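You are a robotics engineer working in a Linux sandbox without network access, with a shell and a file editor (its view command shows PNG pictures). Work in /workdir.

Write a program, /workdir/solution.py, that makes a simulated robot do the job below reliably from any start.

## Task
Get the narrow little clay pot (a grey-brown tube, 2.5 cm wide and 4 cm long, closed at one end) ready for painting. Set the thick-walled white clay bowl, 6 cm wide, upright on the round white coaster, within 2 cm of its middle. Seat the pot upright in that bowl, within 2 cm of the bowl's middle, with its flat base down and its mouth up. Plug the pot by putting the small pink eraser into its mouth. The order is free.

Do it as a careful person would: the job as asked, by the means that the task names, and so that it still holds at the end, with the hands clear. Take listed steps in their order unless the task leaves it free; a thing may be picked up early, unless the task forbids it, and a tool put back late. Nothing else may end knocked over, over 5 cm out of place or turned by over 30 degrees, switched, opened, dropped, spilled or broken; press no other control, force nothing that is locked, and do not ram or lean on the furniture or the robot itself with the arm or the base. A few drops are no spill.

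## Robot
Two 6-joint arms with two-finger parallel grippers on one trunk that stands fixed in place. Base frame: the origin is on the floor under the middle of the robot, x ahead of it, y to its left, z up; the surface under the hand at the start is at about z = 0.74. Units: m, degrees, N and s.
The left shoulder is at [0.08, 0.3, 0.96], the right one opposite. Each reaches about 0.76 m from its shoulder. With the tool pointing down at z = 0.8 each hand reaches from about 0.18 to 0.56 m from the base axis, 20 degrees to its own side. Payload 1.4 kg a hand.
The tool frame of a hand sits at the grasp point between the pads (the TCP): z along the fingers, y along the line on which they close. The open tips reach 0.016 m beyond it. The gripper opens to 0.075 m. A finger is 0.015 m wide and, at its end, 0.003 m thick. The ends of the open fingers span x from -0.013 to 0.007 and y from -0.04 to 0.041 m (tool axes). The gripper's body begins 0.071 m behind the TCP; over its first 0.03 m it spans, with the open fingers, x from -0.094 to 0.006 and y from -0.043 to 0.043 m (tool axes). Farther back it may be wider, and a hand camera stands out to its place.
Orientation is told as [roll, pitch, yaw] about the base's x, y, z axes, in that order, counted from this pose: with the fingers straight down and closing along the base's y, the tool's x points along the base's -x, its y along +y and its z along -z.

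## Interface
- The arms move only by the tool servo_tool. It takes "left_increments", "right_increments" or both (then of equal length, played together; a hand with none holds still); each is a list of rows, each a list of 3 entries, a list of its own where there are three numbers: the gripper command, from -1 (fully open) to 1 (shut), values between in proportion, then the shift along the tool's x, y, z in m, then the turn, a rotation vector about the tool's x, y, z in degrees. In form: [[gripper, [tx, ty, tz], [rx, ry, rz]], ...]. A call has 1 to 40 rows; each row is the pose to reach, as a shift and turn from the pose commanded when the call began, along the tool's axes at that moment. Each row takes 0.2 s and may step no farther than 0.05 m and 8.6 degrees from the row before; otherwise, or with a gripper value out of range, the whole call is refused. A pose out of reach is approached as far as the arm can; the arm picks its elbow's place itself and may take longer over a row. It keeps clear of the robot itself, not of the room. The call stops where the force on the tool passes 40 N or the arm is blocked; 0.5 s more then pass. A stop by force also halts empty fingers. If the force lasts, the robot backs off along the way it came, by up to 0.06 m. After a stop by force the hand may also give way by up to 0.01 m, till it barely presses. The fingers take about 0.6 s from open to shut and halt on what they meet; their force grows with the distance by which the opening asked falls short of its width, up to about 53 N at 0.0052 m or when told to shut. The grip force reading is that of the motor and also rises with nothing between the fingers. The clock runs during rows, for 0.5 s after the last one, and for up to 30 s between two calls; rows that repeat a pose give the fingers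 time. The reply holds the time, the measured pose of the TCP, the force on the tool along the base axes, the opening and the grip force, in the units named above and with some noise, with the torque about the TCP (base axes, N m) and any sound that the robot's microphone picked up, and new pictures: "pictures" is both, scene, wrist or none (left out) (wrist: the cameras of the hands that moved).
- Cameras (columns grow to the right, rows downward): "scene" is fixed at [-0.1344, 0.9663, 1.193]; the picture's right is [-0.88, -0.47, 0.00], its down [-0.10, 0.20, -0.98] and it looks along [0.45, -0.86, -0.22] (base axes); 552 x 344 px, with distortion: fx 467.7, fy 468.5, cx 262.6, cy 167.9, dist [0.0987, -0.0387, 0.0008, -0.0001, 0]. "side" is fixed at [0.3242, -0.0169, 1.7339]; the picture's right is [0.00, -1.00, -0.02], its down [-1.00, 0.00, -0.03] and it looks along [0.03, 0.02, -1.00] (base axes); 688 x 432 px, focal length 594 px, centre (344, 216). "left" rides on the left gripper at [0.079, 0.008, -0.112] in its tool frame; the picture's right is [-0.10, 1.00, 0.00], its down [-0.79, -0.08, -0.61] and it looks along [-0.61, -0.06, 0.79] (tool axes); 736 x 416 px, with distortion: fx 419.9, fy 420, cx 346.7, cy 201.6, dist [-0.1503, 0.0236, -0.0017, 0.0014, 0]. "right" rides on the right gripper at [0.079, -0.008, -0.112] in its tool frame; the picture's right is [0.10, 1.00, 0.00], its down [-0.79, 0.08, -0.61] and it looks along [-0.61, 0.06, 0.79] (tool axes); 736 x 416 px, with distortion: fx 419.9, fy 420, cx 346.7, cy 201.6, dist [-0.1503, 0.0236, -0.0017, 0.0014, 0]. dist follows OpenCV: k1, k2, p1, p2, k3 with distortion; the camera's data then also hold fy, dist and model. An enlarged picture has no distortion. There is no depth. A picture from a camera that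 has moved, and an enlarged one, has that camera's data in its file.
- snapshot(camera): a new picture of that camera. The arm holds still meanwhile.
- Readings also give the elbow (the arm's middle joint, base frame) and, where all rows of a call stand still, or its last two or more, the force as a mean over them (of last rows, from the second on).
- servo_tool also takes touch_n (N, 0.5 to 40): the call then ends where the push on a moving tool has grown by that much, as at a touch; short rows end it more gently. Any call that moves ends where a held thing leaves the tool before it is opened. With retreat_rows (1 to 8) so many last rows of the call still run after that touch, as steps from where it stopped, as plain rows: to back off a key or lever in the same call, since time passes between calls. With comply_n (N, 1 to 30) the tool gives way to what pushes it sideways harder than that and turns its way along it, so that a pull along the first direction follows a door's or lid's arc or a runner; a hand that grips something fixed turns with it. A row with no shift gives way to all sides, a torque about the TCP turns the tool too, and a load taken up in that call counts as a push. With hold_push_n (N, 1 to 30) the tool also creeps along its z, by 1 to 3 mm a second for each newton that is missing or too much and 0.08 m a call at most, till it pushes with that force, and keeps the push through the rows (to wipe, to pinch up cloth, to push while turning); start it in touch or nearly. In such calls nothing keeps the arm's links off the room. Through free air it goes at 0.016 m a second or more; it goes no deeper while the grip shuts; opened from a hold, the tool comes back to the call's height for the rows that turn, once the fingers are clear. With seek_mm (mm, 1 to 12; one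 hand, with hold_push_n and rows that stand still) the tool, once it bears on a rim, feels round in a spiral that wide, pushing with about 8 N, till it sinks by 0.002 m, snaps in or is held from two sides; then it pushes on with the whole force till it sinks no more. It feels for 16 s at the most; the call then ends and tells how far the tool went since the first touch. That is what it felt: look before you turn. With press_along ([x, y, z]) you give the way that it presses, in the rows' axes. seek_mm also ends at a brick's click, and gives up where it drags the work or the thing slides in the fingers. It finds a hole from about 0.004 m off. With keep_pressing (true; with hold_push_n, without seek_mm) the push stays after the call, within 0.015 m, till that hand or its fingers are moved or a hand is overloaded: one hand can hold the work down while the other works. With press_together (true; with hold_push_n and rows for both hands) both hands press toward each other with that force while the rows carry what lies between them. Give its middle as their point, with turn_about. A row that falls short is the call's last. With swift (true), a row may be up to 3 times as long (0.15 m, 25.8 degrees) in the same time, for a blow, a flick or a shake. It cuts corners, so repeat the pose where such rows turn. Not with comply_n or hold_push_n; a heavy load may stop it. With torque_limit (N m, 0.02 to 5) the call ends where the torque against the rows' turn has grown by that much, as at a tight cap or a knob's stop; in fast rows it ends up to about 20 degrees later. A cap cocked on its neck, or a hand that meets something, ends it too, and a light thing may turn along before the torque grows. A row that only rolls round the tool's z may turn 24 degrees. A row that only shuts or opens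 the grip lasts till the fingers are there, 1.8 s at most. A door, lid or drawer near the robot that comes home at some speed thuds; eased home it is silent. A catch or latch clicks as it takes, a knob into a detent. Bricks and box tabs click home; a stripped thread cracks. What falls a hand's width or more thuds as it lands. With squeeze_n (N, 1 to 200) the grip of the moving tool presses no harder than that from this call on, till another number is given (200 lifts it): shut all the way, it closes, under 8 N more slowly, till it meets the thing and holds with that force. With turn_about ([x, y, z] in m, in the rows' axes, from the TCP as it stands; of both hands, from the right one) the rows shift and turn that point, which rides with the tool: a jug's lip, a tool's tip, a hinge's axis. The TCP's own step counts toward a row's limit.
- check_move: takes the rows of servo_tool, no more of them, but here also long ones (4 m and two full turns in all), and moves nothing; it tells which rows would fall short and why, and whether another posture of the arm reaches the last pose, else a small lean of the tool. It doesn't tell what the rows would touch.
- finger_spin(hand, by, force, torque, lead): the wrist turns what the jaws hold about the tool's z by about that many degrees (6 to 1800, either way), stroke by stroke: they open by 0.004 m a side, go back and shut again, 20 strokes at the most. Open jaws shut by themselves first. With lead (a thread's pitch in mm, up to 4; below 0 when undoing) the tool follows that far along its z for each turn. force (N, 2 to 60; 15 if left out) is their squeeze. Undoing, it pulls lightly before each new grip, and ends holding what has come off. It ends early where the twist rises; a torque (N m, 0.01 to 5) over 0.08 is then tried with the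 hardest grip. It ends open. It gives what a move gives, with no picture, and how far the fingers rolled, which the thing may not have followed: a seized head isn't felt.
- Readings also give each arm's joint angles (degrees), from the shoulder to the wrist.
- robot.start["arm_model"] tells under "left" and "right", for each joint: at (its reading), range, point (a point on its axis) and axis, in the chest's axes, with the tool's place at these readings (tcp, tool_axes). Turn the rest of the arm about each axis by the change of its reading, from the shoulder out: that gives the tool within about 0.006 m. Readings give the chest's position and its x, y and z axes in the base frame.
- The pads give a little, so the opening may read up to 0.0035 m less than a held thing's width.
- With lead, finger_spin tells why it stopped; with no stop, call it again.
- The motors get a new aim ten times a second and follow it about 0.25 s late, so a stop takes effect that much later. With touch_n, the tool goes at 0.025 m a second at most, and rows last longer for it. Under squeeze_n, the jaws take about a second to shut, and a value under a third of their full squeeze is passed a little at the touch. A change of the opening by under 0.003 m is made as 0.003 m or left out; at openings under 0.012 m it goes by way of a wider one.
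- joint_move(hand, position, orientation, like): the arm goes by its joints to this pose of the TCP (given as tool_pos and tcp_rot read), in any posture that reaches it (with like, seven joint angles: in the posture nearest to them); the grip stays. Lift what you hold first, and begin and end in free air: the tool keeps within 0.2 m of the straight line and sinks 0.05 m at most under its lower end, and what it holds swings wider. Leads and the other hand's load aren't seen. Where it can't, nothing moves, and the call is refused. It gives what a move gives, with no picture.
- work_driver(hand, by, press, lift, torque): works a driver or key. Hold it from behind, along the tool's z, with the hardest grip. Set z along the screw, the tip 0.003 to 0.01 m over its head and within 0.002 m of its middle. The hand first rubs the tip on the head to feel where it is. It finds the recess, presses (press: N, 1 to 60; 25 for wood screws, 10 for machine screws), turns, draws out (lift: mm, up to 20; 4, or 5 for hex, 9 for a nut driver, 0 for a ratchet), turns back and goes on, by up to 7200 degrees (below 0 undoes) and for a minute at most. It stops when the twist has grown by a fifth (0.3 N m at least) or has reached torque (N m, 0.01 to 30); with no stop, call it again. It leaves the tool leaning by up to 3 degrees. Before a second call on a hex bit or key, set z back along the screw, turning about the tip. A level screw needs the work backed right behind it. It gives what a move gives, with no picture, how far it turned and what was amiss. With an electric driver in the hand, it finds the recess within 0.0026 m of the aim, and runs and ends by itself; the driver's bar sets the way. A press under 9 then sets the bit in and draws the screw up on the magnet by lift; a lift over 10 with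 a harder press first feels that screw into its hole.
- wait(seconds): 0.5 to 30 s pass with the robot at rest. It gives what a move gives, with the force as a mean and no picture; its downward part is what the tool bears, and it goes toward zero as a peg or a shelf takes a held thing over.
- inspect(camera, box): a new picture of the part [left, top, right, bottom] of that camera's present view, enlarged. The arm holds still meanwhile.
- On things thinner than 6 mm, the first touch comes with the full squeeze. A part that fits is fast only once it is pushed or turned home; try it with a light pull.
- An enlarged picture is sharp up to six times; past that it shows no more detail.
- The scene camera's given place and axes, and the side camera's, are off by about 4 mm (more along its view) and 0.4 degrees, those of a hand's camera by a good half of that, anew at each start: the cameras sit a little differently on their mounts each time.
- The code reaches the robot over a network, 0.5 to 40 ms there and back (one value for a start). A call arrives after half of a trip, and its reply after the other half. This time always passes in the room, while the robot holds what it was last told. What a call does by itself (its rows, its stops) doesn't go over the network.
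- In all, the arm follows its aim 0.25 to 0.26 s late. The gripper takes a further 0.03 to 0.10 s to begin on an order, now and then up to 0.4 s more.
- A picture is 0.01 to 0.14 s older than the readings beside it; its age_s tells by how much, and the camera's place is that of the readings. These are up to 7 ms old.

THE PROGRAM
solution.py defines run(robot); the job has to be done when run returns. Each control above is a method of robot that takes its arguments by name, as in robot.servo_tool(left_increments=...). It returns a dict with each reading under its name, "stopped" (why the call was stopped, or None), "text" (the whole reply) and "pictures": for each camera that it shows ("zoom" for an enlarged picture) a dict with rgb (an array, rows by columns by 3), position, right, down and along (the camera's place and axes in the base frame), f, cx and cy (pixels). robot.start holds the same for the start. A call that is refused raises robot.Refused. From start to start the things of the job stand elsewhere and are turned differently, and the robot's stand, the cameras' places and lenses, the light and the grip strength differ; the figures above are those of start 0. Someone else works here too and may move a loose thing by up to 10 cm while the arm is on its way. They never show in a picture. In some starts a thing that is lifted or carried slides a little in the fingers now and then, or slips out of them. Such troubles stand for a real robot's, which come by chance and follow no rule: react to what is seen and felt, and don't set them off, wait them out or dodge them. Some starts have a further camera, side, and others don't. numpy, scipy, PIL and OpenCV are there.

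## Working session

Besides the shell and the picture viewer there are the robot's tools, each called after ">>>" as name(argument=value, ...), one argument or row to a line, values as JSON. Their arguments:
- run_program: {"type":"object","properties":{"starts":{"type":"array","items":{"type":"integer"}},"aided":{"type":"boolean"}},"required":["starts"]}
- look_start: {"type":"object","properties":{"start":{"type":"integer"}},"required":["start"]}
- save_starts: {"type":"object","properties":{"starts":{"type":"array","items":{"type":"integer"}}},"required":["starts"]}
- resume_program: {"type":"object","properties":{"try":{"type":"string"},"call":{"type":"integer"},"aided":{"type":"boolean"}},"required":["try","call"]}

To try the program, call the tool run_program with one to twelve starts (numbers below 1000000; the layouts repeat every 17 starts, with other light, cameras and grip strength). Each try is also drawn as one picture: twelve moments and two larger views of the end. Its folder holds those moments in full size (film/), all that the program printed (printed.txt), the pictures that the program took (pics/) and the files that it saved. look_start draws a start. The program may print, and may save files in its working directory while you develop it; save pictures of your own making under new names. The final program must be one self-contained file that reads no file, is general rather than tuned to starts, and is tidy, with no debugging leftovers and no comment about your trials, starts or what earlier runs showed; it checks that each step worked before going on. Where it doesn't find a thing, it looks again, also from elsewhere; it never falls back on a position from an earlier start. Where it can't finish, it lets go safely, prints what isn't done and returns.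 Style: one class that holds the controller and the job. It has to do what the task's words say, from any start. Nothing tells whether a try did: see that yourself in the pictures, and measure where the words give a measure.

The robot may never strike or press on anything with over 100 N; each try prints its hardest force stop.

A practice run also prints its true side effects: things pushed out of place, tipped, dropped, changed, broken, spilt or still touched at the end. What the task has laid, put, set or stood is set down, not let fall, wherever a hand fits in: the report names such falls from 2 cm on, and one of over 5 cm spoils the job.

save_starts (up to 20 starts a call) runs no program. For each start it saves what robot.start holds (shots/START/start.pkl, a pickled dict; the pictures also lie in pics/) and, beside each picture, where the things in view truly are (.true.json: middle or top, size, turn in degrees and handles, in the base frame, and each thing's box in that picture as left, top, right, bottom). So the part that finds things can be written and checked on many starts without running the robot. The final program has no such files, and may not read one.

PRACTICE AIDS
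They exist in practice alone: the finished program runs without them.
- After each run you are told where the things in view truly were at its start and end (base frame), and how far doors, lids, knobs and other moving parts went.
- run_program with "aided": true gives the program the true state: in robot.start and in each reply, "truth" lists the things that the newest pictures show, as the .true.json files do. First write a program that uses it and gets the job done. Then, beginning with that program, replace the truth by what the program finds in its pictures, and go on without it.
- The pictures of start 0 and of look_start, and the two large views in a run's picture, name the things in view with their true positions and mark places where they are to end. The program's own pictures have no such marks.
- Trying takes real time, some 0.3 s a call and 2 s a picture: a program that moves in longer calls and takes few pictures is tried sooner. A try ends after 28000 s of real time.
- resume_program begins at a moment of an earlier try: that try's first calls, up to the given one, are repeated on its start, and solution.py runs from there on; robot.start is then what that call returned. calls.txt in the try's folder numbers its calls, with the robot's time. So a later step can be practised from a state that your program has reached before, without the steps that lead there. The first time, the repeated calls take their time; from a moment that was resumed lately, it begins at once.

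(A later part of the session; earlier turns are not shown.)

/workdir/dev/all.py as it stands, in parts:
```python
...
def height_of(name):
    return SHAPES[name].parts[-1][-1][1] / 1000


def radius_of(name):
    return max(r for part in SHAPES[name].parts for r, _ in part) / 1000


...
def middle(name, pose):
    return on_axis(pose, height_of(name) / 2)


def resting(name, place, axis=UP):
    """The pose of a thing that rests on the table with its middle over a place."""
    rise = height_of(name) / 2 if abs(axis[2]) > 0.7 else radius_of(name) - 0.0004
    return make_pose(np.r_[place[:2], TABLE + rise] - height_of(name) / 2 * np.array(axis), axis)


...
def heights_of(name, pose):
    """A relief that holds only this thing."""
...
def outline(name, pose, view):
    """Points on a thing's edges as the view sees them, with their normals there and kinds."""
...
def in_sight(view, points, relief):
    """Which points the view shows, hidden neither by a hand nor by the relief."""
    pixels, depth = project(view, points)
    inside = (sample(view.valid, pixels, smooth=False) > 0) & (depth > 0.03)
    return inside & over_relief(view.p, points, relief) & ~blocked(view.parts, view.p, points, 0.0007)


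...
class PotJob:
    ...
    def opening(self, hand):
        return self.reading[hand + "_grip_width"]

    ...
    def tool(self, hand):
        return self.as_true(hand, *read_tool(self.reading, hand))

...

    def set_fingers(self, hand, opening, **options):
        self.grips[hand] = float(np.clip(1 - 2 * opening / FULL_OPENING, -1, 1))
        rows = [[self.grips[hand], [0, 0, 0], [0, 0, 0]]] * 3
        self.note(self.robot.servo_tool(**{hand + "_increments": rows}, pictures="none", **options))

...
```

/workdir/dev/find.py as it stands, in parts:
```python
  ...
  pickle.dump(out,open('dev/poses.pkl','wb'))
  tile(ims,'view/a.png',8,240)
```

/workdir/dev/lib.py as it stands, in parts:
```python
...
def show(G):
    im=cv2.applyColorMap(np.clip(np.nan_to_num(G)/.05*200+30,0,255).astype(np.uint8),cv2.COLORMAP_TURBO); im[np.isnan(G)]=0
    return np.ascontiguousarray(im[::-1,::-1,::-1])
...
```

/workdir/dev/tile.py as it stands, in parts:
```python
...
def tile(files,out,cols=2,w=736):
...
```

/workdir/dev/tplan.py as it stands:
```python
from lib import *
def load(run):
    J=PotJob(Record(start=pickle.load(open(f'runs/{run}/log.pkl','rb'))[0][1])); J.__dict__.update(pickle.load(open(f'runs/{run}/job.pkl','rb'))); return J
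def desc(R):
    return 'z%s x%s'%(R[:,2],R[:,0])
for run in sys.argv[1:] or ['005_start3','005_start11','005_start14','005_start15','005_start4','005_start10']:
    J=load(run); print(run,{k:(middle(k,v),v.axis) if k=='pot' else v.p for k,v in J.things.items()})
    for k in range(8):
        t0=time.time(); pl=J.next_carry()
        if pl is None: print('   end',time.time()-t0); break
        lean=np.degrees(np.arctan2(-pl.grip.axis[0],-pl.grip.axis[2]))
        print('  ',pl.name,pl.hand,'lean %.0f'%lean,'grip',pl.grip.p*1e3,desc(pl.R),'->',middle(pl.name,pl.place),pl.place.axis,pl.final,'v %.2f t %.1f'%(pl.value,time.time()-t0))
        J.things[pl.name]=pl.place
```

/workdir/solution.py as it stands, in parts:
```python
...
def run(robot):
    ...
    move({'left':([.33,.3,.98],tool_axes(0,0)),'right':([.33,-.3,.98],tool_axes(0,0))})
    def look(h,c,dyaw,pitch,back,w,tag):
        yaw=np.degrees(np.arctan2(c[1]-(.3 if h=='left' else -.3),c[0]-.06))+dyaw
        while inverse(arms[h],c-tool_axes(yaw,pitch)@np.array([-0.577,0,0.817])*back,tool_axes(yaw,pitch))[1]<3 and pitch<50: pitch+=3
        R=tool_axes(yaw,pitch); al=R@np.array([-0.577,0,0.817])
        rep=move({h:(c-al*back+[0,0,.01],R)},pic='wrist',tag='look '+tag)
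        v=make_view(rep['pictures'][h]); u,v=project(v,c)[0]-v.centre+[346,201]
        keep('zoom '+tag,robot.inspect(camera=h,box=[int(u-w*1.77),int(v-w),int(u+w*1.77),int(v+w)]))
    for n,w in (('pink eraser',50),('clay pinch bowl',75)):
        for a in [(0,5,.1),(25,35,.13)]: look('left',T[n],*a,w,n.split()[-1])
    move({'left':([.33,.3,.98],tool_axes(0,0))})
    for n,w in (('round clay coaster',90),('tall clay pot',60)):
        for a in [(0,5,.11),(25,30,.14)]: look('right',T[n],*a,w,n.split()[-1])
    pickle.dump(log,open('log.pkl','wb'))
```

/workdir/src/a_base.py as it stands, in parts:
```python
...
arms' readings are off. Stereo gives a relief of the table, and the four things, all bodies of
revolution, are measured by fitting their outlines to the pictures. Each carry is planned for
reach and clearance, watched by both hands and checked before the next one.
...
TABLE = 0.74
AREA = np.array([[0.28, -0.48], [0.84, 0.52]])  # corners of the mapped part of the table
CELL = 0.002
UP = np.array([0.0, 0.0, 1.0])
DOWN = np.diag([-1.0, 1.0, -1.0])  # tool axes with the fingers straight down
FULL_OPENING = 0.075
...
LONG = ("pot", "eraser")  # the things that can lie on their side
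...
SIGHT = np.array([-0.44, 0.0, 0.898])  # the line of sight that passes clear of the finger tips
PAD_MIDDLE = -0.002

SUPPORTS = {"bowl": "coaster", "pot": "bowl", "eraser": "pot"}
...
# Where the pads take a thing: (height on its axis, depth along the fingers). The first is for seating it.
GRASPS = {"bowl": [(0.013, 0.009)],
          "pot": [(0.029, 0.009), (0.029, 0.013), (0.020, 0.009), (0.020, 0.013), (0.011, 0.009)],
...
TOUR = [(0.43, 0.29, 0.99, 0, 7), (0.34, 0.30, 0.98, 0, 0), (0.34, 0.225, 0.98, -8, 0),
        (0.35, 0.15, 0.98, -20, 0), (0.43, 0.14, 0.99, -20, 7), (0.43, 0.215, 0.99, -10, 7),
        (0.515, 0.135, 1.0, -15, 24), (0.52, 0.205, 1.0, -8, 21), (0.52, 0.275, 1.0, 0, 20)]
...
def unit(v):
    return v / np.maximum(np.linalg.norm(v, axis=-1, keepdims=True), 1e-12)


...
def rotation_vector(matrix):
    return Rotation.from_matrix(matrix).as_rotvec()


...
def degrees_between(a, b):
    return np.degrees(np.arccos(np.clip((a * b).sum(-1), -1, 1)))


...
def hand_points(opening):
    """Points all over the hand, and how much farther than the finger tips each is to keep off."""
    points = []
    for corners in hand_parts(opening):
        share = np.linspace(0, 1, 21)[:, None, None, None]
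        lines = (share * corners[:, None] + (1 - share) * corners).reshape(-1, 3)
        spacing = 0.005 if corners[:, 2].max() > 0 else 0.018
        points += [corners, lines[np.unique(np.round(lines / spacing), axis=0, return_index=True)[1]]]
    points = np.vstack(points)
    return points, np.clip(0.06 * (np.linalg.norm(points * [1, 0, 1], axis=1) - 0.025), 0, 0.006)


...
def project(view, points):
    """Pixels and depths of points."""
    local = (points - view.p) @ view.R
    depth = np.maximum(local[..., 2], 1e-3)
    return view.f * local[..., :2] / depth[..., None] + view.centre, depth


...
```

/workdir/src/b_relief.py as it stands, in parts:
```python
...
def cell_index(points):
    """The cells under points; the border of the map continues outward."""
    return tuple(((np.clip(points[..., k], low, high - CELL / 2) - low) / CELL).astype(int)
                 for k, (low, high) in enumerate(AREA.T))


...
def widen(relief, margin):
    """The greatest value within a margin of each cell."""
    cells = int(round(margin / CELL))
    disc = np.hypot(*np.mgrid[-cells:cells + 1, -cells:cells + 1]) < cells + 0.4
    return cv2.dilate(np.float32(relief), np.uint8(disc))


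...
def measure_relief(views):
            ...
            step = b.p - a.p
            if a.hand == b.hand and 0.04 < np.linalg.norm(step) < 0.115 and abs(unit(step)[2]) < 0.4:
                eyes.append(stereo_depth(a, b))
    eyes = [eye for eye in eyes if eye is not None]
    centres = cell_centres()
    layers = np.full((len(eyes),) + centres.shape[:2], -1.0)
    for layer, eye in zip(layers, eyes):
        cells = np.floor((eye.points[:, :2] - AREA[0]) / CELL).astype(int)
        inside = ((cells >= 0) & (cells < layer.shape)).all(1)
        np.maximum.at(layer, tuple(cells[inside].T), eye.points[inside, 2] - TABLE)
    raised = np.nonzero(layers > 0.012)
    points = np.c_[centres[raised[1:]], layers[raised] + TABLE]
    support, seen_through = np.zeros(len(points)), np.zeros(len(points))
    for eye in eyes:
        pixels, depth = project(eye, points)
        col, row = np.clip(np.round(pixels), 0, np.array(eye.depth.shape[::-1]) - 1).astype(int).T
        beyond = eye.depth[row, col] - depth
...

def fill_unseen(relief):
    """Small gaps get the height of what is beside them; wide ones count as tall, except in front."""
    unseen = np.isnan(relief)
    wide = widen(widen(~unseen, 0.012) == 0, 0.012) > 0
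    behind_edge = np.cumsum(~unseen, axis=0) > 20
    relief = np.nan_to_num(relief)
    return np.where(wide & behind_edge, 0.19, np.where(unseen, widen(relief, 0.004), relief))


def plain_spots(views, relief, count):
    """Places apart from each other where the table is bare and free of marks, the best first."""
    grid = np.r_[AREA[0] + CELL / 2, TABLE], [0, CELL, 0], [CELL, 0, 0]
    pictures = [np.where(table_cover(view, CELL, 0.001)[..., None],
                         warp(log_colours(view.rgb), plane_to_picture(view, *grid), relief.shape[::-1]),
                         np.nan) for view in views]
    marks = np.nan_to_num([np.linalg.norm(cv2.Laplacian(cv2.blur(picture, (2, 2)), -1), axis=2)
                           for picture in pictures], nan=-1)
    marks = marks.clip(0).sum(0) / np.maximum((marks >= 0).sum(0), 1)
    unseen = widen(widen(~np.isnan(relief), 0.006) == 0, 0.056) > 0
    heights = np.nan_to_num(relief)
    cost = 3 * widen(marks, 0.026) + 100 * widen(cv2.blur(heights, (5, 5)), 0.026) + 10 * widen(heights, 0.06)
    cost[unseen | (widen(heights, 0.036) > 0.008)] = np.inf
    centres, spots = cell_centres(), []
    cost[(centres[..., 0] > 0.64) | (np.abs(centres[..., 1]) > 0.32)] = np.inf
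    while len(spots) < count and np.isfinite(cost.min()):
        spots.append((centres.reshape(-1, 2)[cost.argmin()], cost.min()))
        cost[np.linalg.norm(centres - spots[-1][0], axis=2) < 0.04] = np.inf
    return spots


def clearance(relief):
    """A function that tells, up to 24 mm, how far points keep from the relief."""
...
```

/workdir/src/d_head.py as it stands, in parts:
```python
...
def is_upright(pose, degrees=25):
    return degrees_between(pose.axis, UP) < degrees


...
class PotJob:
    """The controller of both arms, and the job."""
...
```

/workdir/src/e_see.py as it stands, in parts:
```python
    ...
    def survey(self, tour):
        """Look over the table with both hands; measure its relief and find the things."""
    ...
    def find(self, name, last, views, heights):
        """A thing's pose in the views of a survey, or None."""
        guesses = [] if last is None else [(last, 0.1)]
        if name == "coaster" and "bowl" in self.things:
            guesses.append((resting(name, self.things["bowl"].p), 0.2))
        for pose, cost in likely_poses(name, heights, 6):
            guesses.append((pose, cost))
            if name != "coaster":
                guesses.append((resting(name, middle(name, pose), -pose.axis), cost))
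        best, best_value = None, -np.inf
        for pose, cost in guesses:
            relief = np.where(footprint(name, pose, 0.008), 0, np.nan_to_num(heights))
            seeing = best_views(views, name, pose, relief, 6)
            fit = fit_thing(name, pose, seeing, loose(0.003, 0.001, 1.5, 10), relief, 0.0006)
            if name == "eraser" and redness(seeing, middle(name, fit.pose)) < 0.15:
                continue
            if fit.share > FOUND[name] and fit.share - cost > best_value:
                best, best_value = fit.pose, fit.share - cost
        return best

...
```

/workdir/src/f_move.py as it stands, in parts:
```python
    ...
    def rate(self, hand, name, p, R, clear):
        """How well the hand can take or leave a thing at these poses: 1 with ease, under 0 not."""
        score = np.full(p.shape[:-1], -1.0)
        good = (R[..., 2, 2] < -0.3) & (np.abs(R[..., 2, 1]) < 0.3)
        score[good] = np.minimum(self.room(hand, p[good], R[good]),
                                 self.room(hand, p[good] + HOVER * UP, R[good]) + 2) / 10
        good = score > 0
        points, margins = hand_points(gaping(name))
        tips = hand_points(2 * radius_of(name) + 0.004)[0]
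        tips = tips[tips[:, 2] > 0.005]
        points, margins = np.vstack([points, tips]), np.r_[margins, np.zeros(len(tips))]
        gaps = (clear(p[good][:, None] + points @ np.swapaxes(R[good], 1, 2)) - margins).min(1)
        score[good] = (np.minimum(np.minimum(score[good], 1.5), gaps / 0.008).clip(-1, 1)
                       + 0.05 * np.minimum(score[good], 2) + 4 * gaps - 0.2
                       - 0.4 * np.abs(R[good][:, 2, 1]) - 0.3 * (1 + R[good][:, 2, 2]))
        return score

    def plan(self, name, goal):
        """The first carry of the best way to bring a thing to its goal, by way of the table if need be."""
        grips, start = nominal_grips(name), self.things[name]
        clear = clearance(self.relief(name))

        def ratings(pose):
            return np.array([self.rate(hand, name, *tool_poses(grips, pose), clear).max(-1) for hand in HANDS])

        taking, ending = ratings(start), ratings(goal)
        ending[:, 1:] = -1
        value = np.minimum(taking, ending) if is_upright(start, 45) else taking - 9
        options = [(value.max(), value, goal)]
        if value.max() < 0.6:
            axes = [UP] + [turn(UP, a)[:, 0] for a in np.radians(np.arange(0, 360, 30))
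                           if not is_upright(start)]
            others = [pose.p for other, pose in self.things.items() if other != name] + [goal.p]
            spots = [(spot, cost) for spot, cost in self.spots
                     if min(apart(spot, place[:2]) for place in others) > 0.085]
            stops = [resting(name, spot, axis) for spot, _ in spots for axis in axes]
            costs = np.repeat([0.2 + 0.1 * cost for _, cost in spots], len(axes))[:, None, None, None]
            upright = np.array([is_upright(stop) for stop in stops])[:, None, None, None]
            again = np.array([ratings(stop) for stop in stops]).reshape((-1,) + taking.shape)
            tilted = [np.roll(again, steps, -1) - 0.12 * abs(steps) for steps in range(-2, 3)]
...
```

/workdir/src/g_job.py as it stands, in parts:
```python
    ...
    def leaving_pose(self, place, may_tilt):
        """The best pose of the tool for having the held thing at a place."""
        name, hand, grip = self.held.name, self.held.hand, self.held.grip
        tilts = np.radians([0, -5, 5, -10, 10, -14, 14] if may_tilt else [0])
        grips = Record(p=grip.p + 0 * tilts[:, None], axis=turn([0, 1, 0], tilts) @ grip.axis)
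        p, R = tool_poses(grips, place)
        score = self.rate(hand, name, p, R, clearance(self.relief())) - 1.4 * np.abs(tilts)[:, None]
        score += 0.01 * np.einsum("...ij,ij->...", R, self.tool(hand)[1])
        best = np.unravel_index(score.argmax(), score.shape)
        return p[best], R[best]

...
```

```bash
cd /workdir && python - <<'E'
s=open('src/b_relief.py').read()
s=s.replace("inside = ((cells >= 0) & (cells < layer.shape)).all(1)","inside = ((cells >= 0) & (cells < layer.shape)).all(1) & (eye.points[:, 2] < TABLE + 0.175)")
a=s.index('def fill_unseen'); b=s.index('def plain_spots')
s=s[:a]+'''def cautious(relief):
    """A relief to steer by. Stereo shows tall things only in part, so they are filled out, and
    wide unseen parts behind the table's front edge count as tall."""
    unseen = np.isnan(relief)
    wide = widen(widen(~unseen, 0.012) == 0, 0.012) > 0
    behind_edge = np.cumsum(~unseen, axis=0) > 20
    relief = np.nan_to_num(relief)
    tall = relief > 0.075
    labels, count = ndimage.label(widen(tall, 0.008))
    filled = np.where(tall, 0, relief)
    for cluster in (tall & (labels == k + 1) for k in range(count)):
        if cluster.sum() > 20:
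            hull = cv2.convexHull(np.int32(np.argwhere(cluster)[:, ::-1]))
            inside = widen(cv2.fillConvexPoly(np.zeros(relief.shape), hull, 1), 0.004) > 0
            filled[inside] = min(1.4 * np.percentile(relief[cluster], 90), TALL)
    return np.where(wide & behind_edge, TALL, np.where(unseen, widen(filled, 0.004), filled))


'''+s[b:]
s=s.replace("    cost[unseen | (widen(heights, 0.036) > 0.008)] = np.inf\n","    cost[unseen | (widen(heights, 0.036) > 0.008) | (widen(cautious(relief), 0.08) > 0.075)] = np.inf\n")
open('src/b_relief.py','w').write(s)
s=open('src/a_base.py').read()
s=s.replace("CELL = 0.002\n","CELL = 0.002\nTALL = 0.19  # the height assumed for what cannot be seen\n")
s=s.replace("PAD_MIDDLE = -0.002","PAD_MIDDLE = -0.001").replace('"bowl": [(0.013, 0.009)]','"bowl": [(0.0145, 0.009)]')
open('src/a_base.py','w').write(s)
s=open('src/d_head.py').read()
s=s.replace(", 0.19)",", TALL)")
open('src/d_head.py','w').write(s)
s=open('src/e_see.py').read()
s=s.replace("fill_unseen(","cautious(")
s=s.replace('''            if name != "coaster":
                guesses.append((resting(name, middle(name, pose), -pose.axis), cost))
''','''            if name == "pot" or not is_upright(pose):
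                guesses.append((resting(name, middle(name, pose), -pose.axis), cost + 0.05 * is_upright(pose)))
''')
open('src/e_see.py','w').write(s)
s=open('src/f_move.py').read()
a=s.index("        score[good] = (np.minimum(np.minimum(score"); b=s.index("    def plan(")
s=s[:a]+'''        reach, R = score[good], R[good]
        forward_way = unit((p[good] - self.arms[hand].points[0]) * [1, 1, 0])
        awkward = np.linalg.norm(R[:, :, 1] - np.cross(UP, forward_way), axis=1)
        score[good] = (np.minimum(reach, gaps / 0.008).clip(-1, 1) + 0.04 * reach.clip(0, 2) + 4 * gaps
                       - 0.05 * awkward - 0.4 * np.abs(R[:, 2, 1]) - 0.3 * (1 + R[:, 2, 2])
                       - 0.3 * R[:, 2, 0].clip(0))
        return score

    def clearance_for(self, name):
        """Clearance from all but a thing. The fingers may come close to the top of its support."""
        support = SUPPORTS[name]
        return clearance(np.maximum(self.relief(name, support),
                                    heights_of(support, self.things[support]) - 0.006 * (name != "pot")))

'''+s[b:]
s=s.replace("        clear = clearance(self.relief(name))\n","        clear = self.clearance_for(name)\n")
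s=s.replace("if not is_upright(start)]","if name in LONG and not is_upright(start)]")
open('src/f_move.py','w').write(s)
s=open('src/g_job.py').read()
s=s.replace("clearance(self.relief())) - 1.4","self.clearance_for(name)) - 1.4")
open('src/g_job.py','w').write(s)
E
cat > dev/resurvey.py <<'E'
from lib import *
ims=[]
for run in ['005_start3','005_start11','005_start14','005_start15','005_start4','005_start10']:
    L=pickle.load(open(f'runs/{run}/log.pkl','rb')); S=[(r,s) for t,r,s in L if t=='survey']
    J=PotJob(Record(start=L[0][1])); it=iter(S)
    def glide(*a,**k): J.cur,J.reading=next(it)
    J.glide=glide; J.travel=lambda *a:0; J.robot.snapshot=lambda camera:{'pictures':J.cur['pictures']}
    t0=time.time(); J.survey(TOUR); t1=time.time()
    J.reading=L[0][1]
    im=show(J.relief())
    for sp,c in J.spots:
        i,j=cell_index(sp); cv2.putText(im,'%.1f'%c,(im.shape[1]-j-10,im.shape[0]-i+4),0,.35,(255,255,255))
    ims.append(im)
    del J.glide,J.travel,J.robot,J.cur; pickle.dump(vars(J),open(f'runs/{run}/job.pkl','wb'))
tile(ims,'view/a.png',3,500)
E
python dev/resurvey.py; python dev/tplan.py
```

```text
005_start3 {'bowl': array([0.49, 0.14, 0.74]), 'coaster': array([ 0.5 , -0.08,  0.74]), 'pot': (array([ 0.54, -0.12,  0.75]), array([0.57, 0.82, 0.02])), 'eraser': array([0.61, 0.08, 0.74])}
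   pot right lean 100 grip [27.56  0.    7.96] z[ 0.11  0.16 -0.98] x[-0.56 -0.8  -0.2 ] -> [ 0.48 -0.32  0.75] [0. 1. 0.] False v -0.12 t 6.4
   pot right lean -100 grip [-29.56   0.     7.96] z[ 0.    0.17 -0.98] x[0.   0.98 0.17] -> [ 0.48 -0.32  0.75] [-0.5  -0.87  0.  ] False v 0.62 t 6.2
   pot right lean 60 grip [24.11  0.   27.5 ] z[ 0.25  0.43 -0.87] x[0.43 0.75 0.5 ] -> [ 0.48 -0.32  0.76] [0. 0. 1.] False v 0.74 t 6.3
   bowl right lean 35 grip [ 7.32  0.   20.88] z[ 0.37  0.45 -0.81] x[-0.52 -0.62 -0.58] -> [ 0.5  -0.08  0.76] [0. 0. 1.] True v 1.03 t 0.1
   pot right lean 10 grip [ 4.04  0.   37.56] z[ 0.09 -0.15 -0.98] x[-0.49  0.85 -0.17] -> [ 0.5  -0.08  0.77] [0. 0. 1.] True v 0.95 t 0.3
   eraser left lean 30 grip [ 7.5   0.   26.72] z[ 0.44 -0.25 -0.86] x[-0.75  0.43 -0.51] -> [0.63 0.29 0.75] [0. 0. 1.] False v 0.66 t 1.1
   eraser left lean 30 grip [ 8.    0.   24.59] z[ 0.5   0.   -0.87] x[-0.87  0.   -0.5 ] -> [ 0.5  -0.08  0.8 ] [0. 0. 1.] True v 0.77 t 0.1
   end 7.963180541992188e-05
005_start11 {'bowl': array([0.68, 0.26, 0.74]), 'coaster': array([ 0.55, -0.02,  0.74]), 'pot': (array([ 0.57, -0.08,  0.76]), array([0., 0., 1.])), 'eraser': array([0.68, 0.13, 0.74])}
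   bowl left lean 50 grip [10.11  0.   18.32] z[ 0.75  0.14 -0.65] x[-0.64 -0.11 -0.76] -> [ 0.55 -0.02  0.76] [0. 0. 1.] True v 0.71 t 0.1
   pot right lean -20 grip [-10.92   0.    36.25] z[ 0.29 -0.17 -0.94] x[ 0.81 -0.47  0.34] -> [ 0.55 -0.02  0.77] [0. 0. 1.] True v -0.00 t 1.0
   eraser left lean 45 grip [11.73  0.   21.73] z[ 0.67 -0.24 -0.7 ] x[-0.66  0.24 -0.71] -> [ 0.55 -0.02  0.79] [0. 0. 1.] True v 0.47 t 0.8
   end 8.034706115722656e-05
005_start14 {'bowl': array([0.64, 0.32, 0.74]), 'coaster': array([0.56, 0.05, 0.74]), 'pot': (array([ 0.55, -0.01,  0.76]), array([-0.,  0.,  1.])), 'eraser': array([0.59, 0.24, 0.74])}
   bowl left lean 35 grip [ 7.32  0.   20.88] z[ 0.56  0.09 -0.82] x[-0.81 -0.15 -0.57] -> [0.56 0.05 0.76] [0. 0. 1.] True v 1.05 t 0.1
   pot left lean 40 grip [17.64  0.   31.22] z[ 0.11 -0.63 -0.76] x[-0.13  0.75 -0.64] -> [0.56 0.05 0.77] [0. 0. 1.] True v 0.46 t 0.6
   eraser left lean 45 grip [11.73  0.   21.73] z[ 0.67  0.24 -0.7 ] x[-0.66 -0.25 -0.71] -> [0.56 0.05 0.79] [0. 0. 1.] True v 0.67 t 0.1
   end 8.153915405273438e-05
005_start15 {'bowl': array([0.61, 0.09, 0.74]), 'coaster': array([ 0.51, -0.14,  0.74]), 'pot': (array([ 0.56, -0.2 ,  0.75]), array([ 0.7 , -0.72,  0.  ])), 'eraser': array([ 0.64, -0.01,  0.74])}
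   pot right lean 120 grip [16.32  0.    3.  ] z[ 0.24 -0.47 -0.85] x[-0.66  0.56 -0.5 ] -> [0.49 0.01 0.75] [ 0.5  -0.87  0.  ] False v 0.63 t 6.4
   pot right lean 60 grip [24.11  0.   27.5 ] z[-0.12  0.51 -0.85] x[-0.51  0.71  0.49] -> [0.54 0.03 0.76] [0. 0. 1.] False v 0.74 t 6.2
   bowl left lean 50 grip [10.11  0.   18.32] z[ 0.13 -0.75 -0.65] x[-0.11  0.64 -0.76] -> [ 0.51 -0.14  0.76] [0. 0. 1.] True v 0.63 t 0.1
   pot right lean 25 grip [11.26  0.   35.28] z[ 0.37  0.21 -0.91] x[-0.78 -0.45 -0.42] -> [ 0.51 -0.14  0.77] [0. 0. 1.] True v 0.75 t 0.2
   eraser right lean 50 grip [12.79  0.   20.57] z[ 0.77 -0.   -0.64] x[-0.64 -0.   -0.77] -> [ 0.51 -0.14  0.79] [0. 0. 1.] True v 0.62 t 0.1
   end 7.486343383789062e-05
005_start4 {'bowl': array([0.42, 0.05, 0.74]), 'coaster': array([ 0.44, -0.12,  0.74]), 'pot': (array([ 0.41, -0.21,  0.75]), array([0.02, 1.  , 0.01])), 'eraser': array([ 0.52, -0.  ,  0.74])}
   pot left lean -45 grip [-21.51   0.    33.51] z[-0.02 -0.7  -0.72] x[ 0.02  0.72 -0.7 ] -> [0.56 0.18 0.76] [0. 0. 1.] False v 0.64 t 9.7
   bowl right lean 15 grip [ 2.75  0.   23.01] z[ 0.21  0.17 -0.96] x[-0.74 -0.62 -0.26] -> [ 0.44 -0.12  0.76] [0. 0. 1.] True v 1.10 t 0.1
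   pot left lean 25 grip [11.26  0.   35.28] z[ 0.42 -0.07 -0.91] x[-0.89  0.16 -0.42] -> [ 0.44 -0.12  0.77] [0. 0. 1.] True v 0.70 t 0.2
   eraser right lean 25 grip [ 6.61  0.   25.31] z[ 0.4  -0.14 -0.9 ] x[-0.85  0.31 -0.43] -> [ 0.44 -0.12  0.79] [0. 0. 1.] True v 0.87 t 0.2
   end 8.273124694824219e-05
005_start10 {'bowl': array([0.42, 0.22, 0.74]), 'coaster': array([ 0.39, -0.  ,  0.74]), 'pot': (array([ 0.4 , -0.07,  0.76]), array([-0.01,  0.  ,  1.  ])), 'eraser': array([0.48, 0.22, 0.74])}
   bowl right lean 40 grip [ 8.32  0.   20.11] z[ 0.12  0.64 -0.76] x[-0.13 -0.75 -0.65] -> [ 0.39 -0.    0.76] [0. 0. 1.] True v 0.62 t 0.1
   pot left lean 20 grip [ 8.92  0.   40.25] z[ 0.07 -0.34 -0.94] x[-0.16  0.92 -0.35] -> [0.5  0.32 0.76] [0. 0. 1.] False v 0.29 t 1.8
   pot left lean 5 grip [ 1.53  0.   37.89] z[ 0.09  0.   -1.  ] x[-1.    0.   -0.09] -> [ 0.39 -0.    0.77] [0. 0. 1.] True v 0.98 t 0.3
   eraser left lean 25 grip [ 6.61  0.   25.31] z[ 0.38 -0.22 -0.9 ] x[-0.78  0.45 -0.43] -> [ 0.39 -0.    0.79] [0. 0. 1.] True v 0.87 t 0.2
   end 7.653236389160156e-05
```

```bash
cd /workdir && cat > dev/footer.py <<'E'


# ======== development logging
import pickle as _pk, time as _tm, traceback as _tb
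np.set_printoptions(precision=1, suppress=True, linewidth=200)
_D = Record(ims=[], job=None, quiet=False, truth={}, log=[], dumps=0, cmd=[])
_N = {'round clay coaster': 'coaster', 'clay pinch bowl': 'bowl', 'tall clay pot': 'pot', 'pink eraser': 'eraser'}
def _draw(view, name, pose, relief, text):
    pts, n, k = outline(name, pose, view); px = project(view, pts)[0]; seen = in_sight(view, pts, relief)
    c = project(view, middle(name, pose)); r = (radius_of(name) * 1.1 + height_of(name) * .4 + .008) * view.f / c[1]; S = 240
    s = S / 2 / r; M = np.array([[s, 0, S / 2 - s * c[0][0]], [0, s, S / 2 - s * c[0][1]]])
    im = cv2.warpAffine(view.rgb, M, (S, S), flags=cv2.INTER_LINEAR); im = np.uint8(np.clip(im * (220 / max(np.percentile(im, 98), 1)), 0, 255))
    for p, kk, ss in zip(np.clip(px @ M[:, :2].T + M[:, 2], -999, 999), k, seen):
        cv2.circle(im, (int(p[0] * 16), int(p[1] * 16)), 12, [(0, 255, 0), (0, 255, 255), (255, 255, 0)][int(kk)] if ss else (255, 0, 0), -1, cv2.LINE_AA, 4)
    cv2.putText(im, text, (2, 13), 0, .45, (0, 0, 0), 3); cv2.putText(im, text, (2, 13), 0, .45, (255, 255, 255), 1)
    return im
_fit = fit_thing
def fit_thing(name, pose, views, spread, relief, *a, **k):
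    f = _fit(name, pose, views, spread, relief, *a, **k)
    if not _D.quiet:
        n = len(_D.ims)
        print('    fit#%d %s share %.2f n %d moved' % (n, name, f.share, f.count), (middle(name, f.pose) - middle(name, pose)) * 1e3,
              'turned %.1f tilt %.1f base' % (degrees_between(f.pose.axis, pose.axis), degrees_between(f.pose.axis, UP)), (f.pose.p - [0, 0, TABLE]) * 1e3)
        for v in views[:2]: _D.ims.append(_draw(v, name, f.pose, relief, '%d %s %.2f' % (n, v.hand[0], f.share)))
        if len(views) < 3:
            slim = [Record(**{**{q: w for q, w in vars(v).items() if q not in ('free', 'modes')}, 'rgb': cv2.imencode('.jpg', v.rgb, [cv2.IMWRITE_JPEG_QUALITY, 97])[1], 'valid': cv2.imencode('.png', v.valid)[1]}) for v in views]
            _D.log.append((n, name, pose, slim, spread, cv2.imencode('.png', np.uint8(np.clip(relief * 1000, 0, 255)))[1], f, dict(_D.truth)))
    return f
def _wrap(name, before=None, after=None):
    old = getattr(PotJob, name)
    def new(self, *a, **k):
        s = before(self, *a, **k) if before else None
        r = old(self, *a, **k)
        if after: after(self, r, s, *a, **k)
        return r
    setattr(PotJob, name, new)
def _sb(J, *a): _D.quiet = True
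def _sa(J, r, s, *a):
    _D.quiet = False
    print('SURVEY', {k: (middle(k, v) * 1e3, v.axis) if not is_upright(v) else middle(k, v) * 1e3 for k, v in J.things.items()}, 'seats', {h: v * 1e3 for h, v in J.seats.items()})
    im = cv2.applyColorMap(np.clip(J.relief() / .05 * 200 + 30, 0, 255).astype(np.uint8), cv2.COLORMAP_TURBO)[::-1, ::-1]
    cv2.imwrite('relief%d.png' % _D.dumps, im)
    _pk.dump({**{k: v for k, v in vars(J).items() if k not in ('robot', 'views', 'reading')}, 'reading': {k: v for k, v in J.reading.items() if k != 'pictures'}}, open('state%d.pkl' % _D.dumps, 'wb')); _D.dumps += 1
_wrap('survey', _sb, _sa)
def _ga(J, r, s, goals, *a, **k):
    if _D.quiet and r: return
    for h, (p, R) in goals.items():
        q, Q = J.tool(h); print('  glide', h[0], 'to', (p - [0, 0, TABLE]) * 1e3, 'by', (p - s[h]) * 1e3, 'miss', (q - p) * 1e3, '%.1f' % np.degrees(np.linalg.norm(rotation_vector(Q @ R.T))), 'F', np.array(J.reading[h + '_wrist_force']), 'w %.1f' % (J.opening(h) * 1e3), J.reading.get('stopped') or '', '' if r else 'FALSE')
_wrap('glide', lambda J, goals, *a, **k: {h: J.tool(h)[0] for h in goals}, _ga)
def _la(J, v, s, hand, *a):
    p, R = J.tool(hand); print('   look', hand[0], 'matched', v.matched, 'fix', (p - s[0]) * 1e3, '%.1f' % np.degrees(np.linalg.norm(rotation_vector(R @ s[1].T))), 'f %d' % v.f, {k: (t['centre'], t['tilt']) for k, t in _D.truth.items() if _D.last.get(k) != (t['centre'], t['tilt'])} or '')
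    _D.last.update({k: (t['centre'], t['tilt']) for k, t in _D.truth.items()})
_D.last = {}
_wrap('look', lambda J, hand, *a: J.tool(hand), _la)
def _pa(J, r, s, *a):
    if r is None: return print('PLAN none')
    print('PLAN', r.name, r.hand, 'lean %.0f' % np.degrees(np.arctan2(-r.grip.axis[0], -r.grip.axis[2])), 'z', np.round(r.R[:, 2], 2).tolist(), '->', middle(r.name, r.place) * 1e3, r.place.axis, r.final, 'v %.2f' % r.value, 't %.0f' % J.reading['clock'])
_wrap('plan', None, _pa)
_wrap('set_fingers', None, lambda J, r, s, h, o, **k: print('  fingers', h[0], '%.1f -> %.1f' % (o * 1e3, J.opening(h) * 1e3), 'force', J.reading[h + '_gripper_force'], J.reading.get('stopped') or ''))
_wrap('pick', None, lambda J, r, s, *a: print(' PICK', r))
_wrap('put', None, lambda J, r, s, *a: print(' PUT', r))
class _Robot:
    def __init__(s, r): s.r = r; s.start = r.start; s.Refused = r.Refused
    def __getattr__(s, n):
        def call(**k):
            r = getattr(s.r, n)(**k)
            for t in r.get('truth') or []:
                if t['name'] in _N: _D.truth[_N[t['name']]] = t
            _D.cmd.append((n, k, {q: w for q, w in r.items() if q not in ('pictures', 'truth')}))
            for line in r['text'].split('\n'):
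                if 'sound' in line.lower() or 'heard' in line.lower(): print('  SOUND', line[:200])
            return r
        return call
_run = run
def run(robot):
    t0 = _tm.time()
    try: _run(_Robot(robot))
    except Exception: print(_tb.format_exc())
    print('time %.0f cpu %.0f' % (_tm.time() - t0, _tm.process_time()))
    for k in range(0, len(_D.ims), 48):
        ims = _D.ims[k:k + 48]; ims += [ims[0] * 0] * (-len(ims) % 8)
        cv2.imwrite('fits%d.jpg' % (k // 48), np.vstack([np.hstack(ims[i:i + 8]) for i in range(0, len(ims), 8)])[..., ::-1])
    _pk.dump(_D.log, open('fits.pkl', 'wb')); _pk.dump(_D.cmd, open('cmd.pkl', 'wb'))
E
cat > dev/build.sh <<'E'
cd /workdir; cat src/[a-z]_*.py > solution.py; [ "$1" = final ] || cat dev/footer.py >> solution.py; python -m py_compile solution.py && wc -l solution.py
E
sed -i 's/- 0.025), 0, 0.006)/- 0.025), 0, 0.009)/; s/np.clip(0.06 \* (np.linalg.norm(points/np.clip(0.08 * (np.linalg.norm(points/' src/a_base.py; sh dev/build.sh
```

```text
1573 solution.py
```

>>> run_program(
  starts=[14],
  aided=true,
)

```text
start 14: the program ran to its end; ended at 177 s after 126 calls; force stops 0; side effects: tall pot tipped; picture: runs/006_start14/film.png
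truly, at the start (base frame, m): clay pinch bowl middle [0.647, 0.316, 0.751], turned -62.0 degrees; round clay coaster middle [0.564, 0.051, 0.744], turned -123.0 degrees; tall clay pot middle [0.556, -0.009, 0.76], turned -73.0 degrees; pink eraser middle [0.6, 0.237, 0.753], turned 161.0 degrees; round sponge middle [0.583, -0.351, 0.754]; front end flap middle [0.668, -0.241, 0.892], turned to 22.0 degrees (shut -90.0, open 22.0); terracotta clay pack middle [0.56, -0.1, 0.755], turned -90.0 degrees; lump of soft clay middle [0.52, 0.735, 0.766]; yellow slip cup middle [0.635, -0.121, 0.756], turned -90.0 degrees; canvas board middle [0.545, 0.73, 0.746], turned -90.0 degrees; clay pack middle [0.728, -0.234, 0.774], turned -85.0 degrees; sanding sponge middle [0.543, 0.373, 0.753]; clay roller middle [0.605, 0.73, 0.765], turned -90.0 degrees; green clay shaper middle [0.75, -0.384, 0.745], turned -90.0 degrees; emery cloth middle [0.641, 0.45, 0.743], its own corners [[0.591, 0.476, 0.755], [0.547, 0.404, 0.744], [0.758, 0.437, 0.745], [0.724, 0.484, 0.74]], 100% lying open; far side flap middle [0.808, -0.307, 0.894], turned to 26.0 degrees (shut -90.0, open 26.0)
truly, at the end (base frame, m): clay pinch bowl middle [0.565, 0.048, 0.757], turned -120.0 degrees; round clay coaster middle [0.565, 0.05, 0.744], turned -123.0 degrees; tall clay pot middle [0.556, 0.055, 0.777], turned 17.0 degrees; pink eraser middle [0.6, 0.237, 0.753], turned 161.0 degrees; sanding sponge middle [0.543, 0.373, 0.753]; round sponge middle [0.583, -0.351, 0.754]; front end flap middle [0.668, -0.241, 0.892], turned to 22.0 degrees (shut -90.0, open 22.0); clay stopper middle [0.561, 0.173, 0.748], turned -90.0 degrees; paper towel middle [0.606, 0.246, 0.74], its own corners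 [[0.533, 0.325, 0.74], [0.541, 0.142, 0.74], [0.696, 0.154, 0.74], [0.659, 0.366, 0.74]], 100% lying open; emery cloth middle [0.641, 0.45, 0.743], its own corners [[0.591, 0.476, 0.755], [0.547, 0.404, 0.744], [0.758, 0.437, 0.745], [0.724, 0.484, 0.74]], 100% lying open; terracotta clay pack middle [0.56, -0.1, 0.755], turned -90.0 degrees; paper towel middle [0.612, 0.186, 0.741], its own corners [[0.528, 0.32, 0.74], [0.552, 0.012, 0.74], [0.731, 0.093, 0.74], [0.691, 0.331, 0.741]], 100% lying open; small clay dish middle [0.61, 0.147, 0.747], turned -90.0 degrees; yellow slip cup middle [0.635, -0.121, 0.756], turned -90.0 degrees; toothpick middle [0.665, 0.143, 0.742], turned -168.0 degrees; steel modelling tool middle [0.706, 0.231, 0.743], turned 91.0 degrees
truly, parts that move: front end flap turns from -90 (shut) to 22 (open) degrees: 22 at the start, 22 to 22 on the way, 22 at the end; far side flap turns from -90 (shut) to 26 (open) degrees: 26 at the start, 26 to 26 on the way, 26 at the end; near side flap turns from -90 (shut) to 78 (open) degrees: 78 at the start, 78 to 78 on the way, 78 at the end
 0.792], 1)}
   look r matched 1648 fix [ 0.1  0.  -0. ] 0.0 f 1413 {'pot': ([0.566, 0.047, 0.792], 1)}
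    fit#42 pot share 0.84 n 131 moved [-0.1 -0.2 -0.5] turned 0.6 tilt 0.2 base [560.1  50.3  31.6]
    fit#44 bowl share 0.71 n 176 moved [-0.1 -0.2  0.1] turned 0.0 tilt 2.1 base [558.8  52.1   6.3]
  glide l to [554.5  52.8  60.8] by [-1.2  1.7 -1.3] miss [-2.4  1.1 -4.4] 0.7 F [2.3 0.1 1.3] w 24.0  
   look l matched 929 fix [-0.  -0.1 -0. ] 0.0 f 419 {'pot': ([0.562, 0.049, 0.786], 0)}
   look r matched 1912 fix [0.1 0.  0. ] 0.0 f 1413 
    fit#46 pot share 0.85 n 134 moved [-0.1 -0.5 -0.1] turned 0.3 tilt 0.6 base [556.1  52.6  25.7]
    fit#48 bowl share 0.73 n 184 moved [ 0.   0.1 -0. ] turned 0.0 tilt 2.1 base [558.8  52.1   6.3]
  glide l to [554.6  53.3  61. ] by [ 2.6 -0.6  4.6] miss [-2.4  1.1 -4.1] 0.6 F [-4.3  2.5 -0.2] w 24.0  
   look l matched 1121 fix [-0.  -0.  -0.1] 0.0 f 419 {'pot': ([0.563, 0.05, 0.787], 1)}
   look r matched 2154 fix [0.1 0.  0. ] 0.0 f 1413 
    fit#50 pot share 0.84 n 131 moved [ 0.4  0.  -0.1] turned 0.3 tilt 0.3 base [556.8  53.3  25.9]
    fit#52 bowl share 0.73 n 183 moved [ 0. -0. -0.] turned 0.0 tilt 2.1 base [558.8  52.1   6.3]
  glide l to [554.3  53.2  61.1] by [ 2.1 -1.1  4.3] miss [ 0.3  0.7 -1.5] 0.4 F [-3.2  1.9 -1. ] w 24.0  
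   look l matched 978 fix [-0.  -0.  -0.1] 0.0 f 419 {'pot': ([0.565, 0.05, 0.789], 1)}
   look r matched 1897 fix [ 0.1 -0.   0. ] 0.0 f 1413 {'pot': ([0.565, 0.049, 0.79], 1)}
    fit#54 pot share 0.85 n 129 moved [0.1 0.1 0.1] turned 0.2 tilt 0.2 base [559.4  52.9  28.8]
    fit#56 bowl share 0.73 n 183 moved [-0.2 -0.1  0. ] turned 0.0 tilt 2.1 base [558.7  52.    6.3]
  glide l to [554.1  53.   40.5] by [ -0.5  -0.9 -19. ] miss [ 4.3 -2.1  9.8] 1.0 F [-2.5  0.4  1.5] w 24.0  
  fingers l 40.6 -> 40.8 force 0.1 
  glide l to [558.3  50.8  94.8] by [ 0.  0. 45.] miss [ -3.3   2.6 -16.8] 1.3 F [-0.1  1.2 -2.3] w 40.8  
   look l matched 763 fix [-0.1 -0.1 -0.2] 0.0 f 419 {'bowl': ([0.565, 0.048, 0.757], 0), 'coaster': ([0.565, 0.05, 0.744], 0), 'pot': ([0.556, 0.055, 0.777], 52)}
   look r matched 2084 fix [-0. -0. -0.] 0.0 f 1421 
    fit#58 pot share 0.24 n 255 moved [-2.2 -2.3  0.3] turned 1.7 tilt 1.7 base [556.2  49.3  11.6]
 PUT False
failed
  glide l to [554.9  53.3  87.9] by [ 0.  0. 10.] miss [-0.7  0.2 -0.2] 0.1 F [-2.   2.3 -1.7] w 40.8  
  glide l to [330. 340. 240.] by [-224.2  286.4  152.3] miss [-0.3 -1.9  1.3] 0.4 F [ 1.5 -0.9 -2. ] w 40.8  
time 203 cpu 90
```

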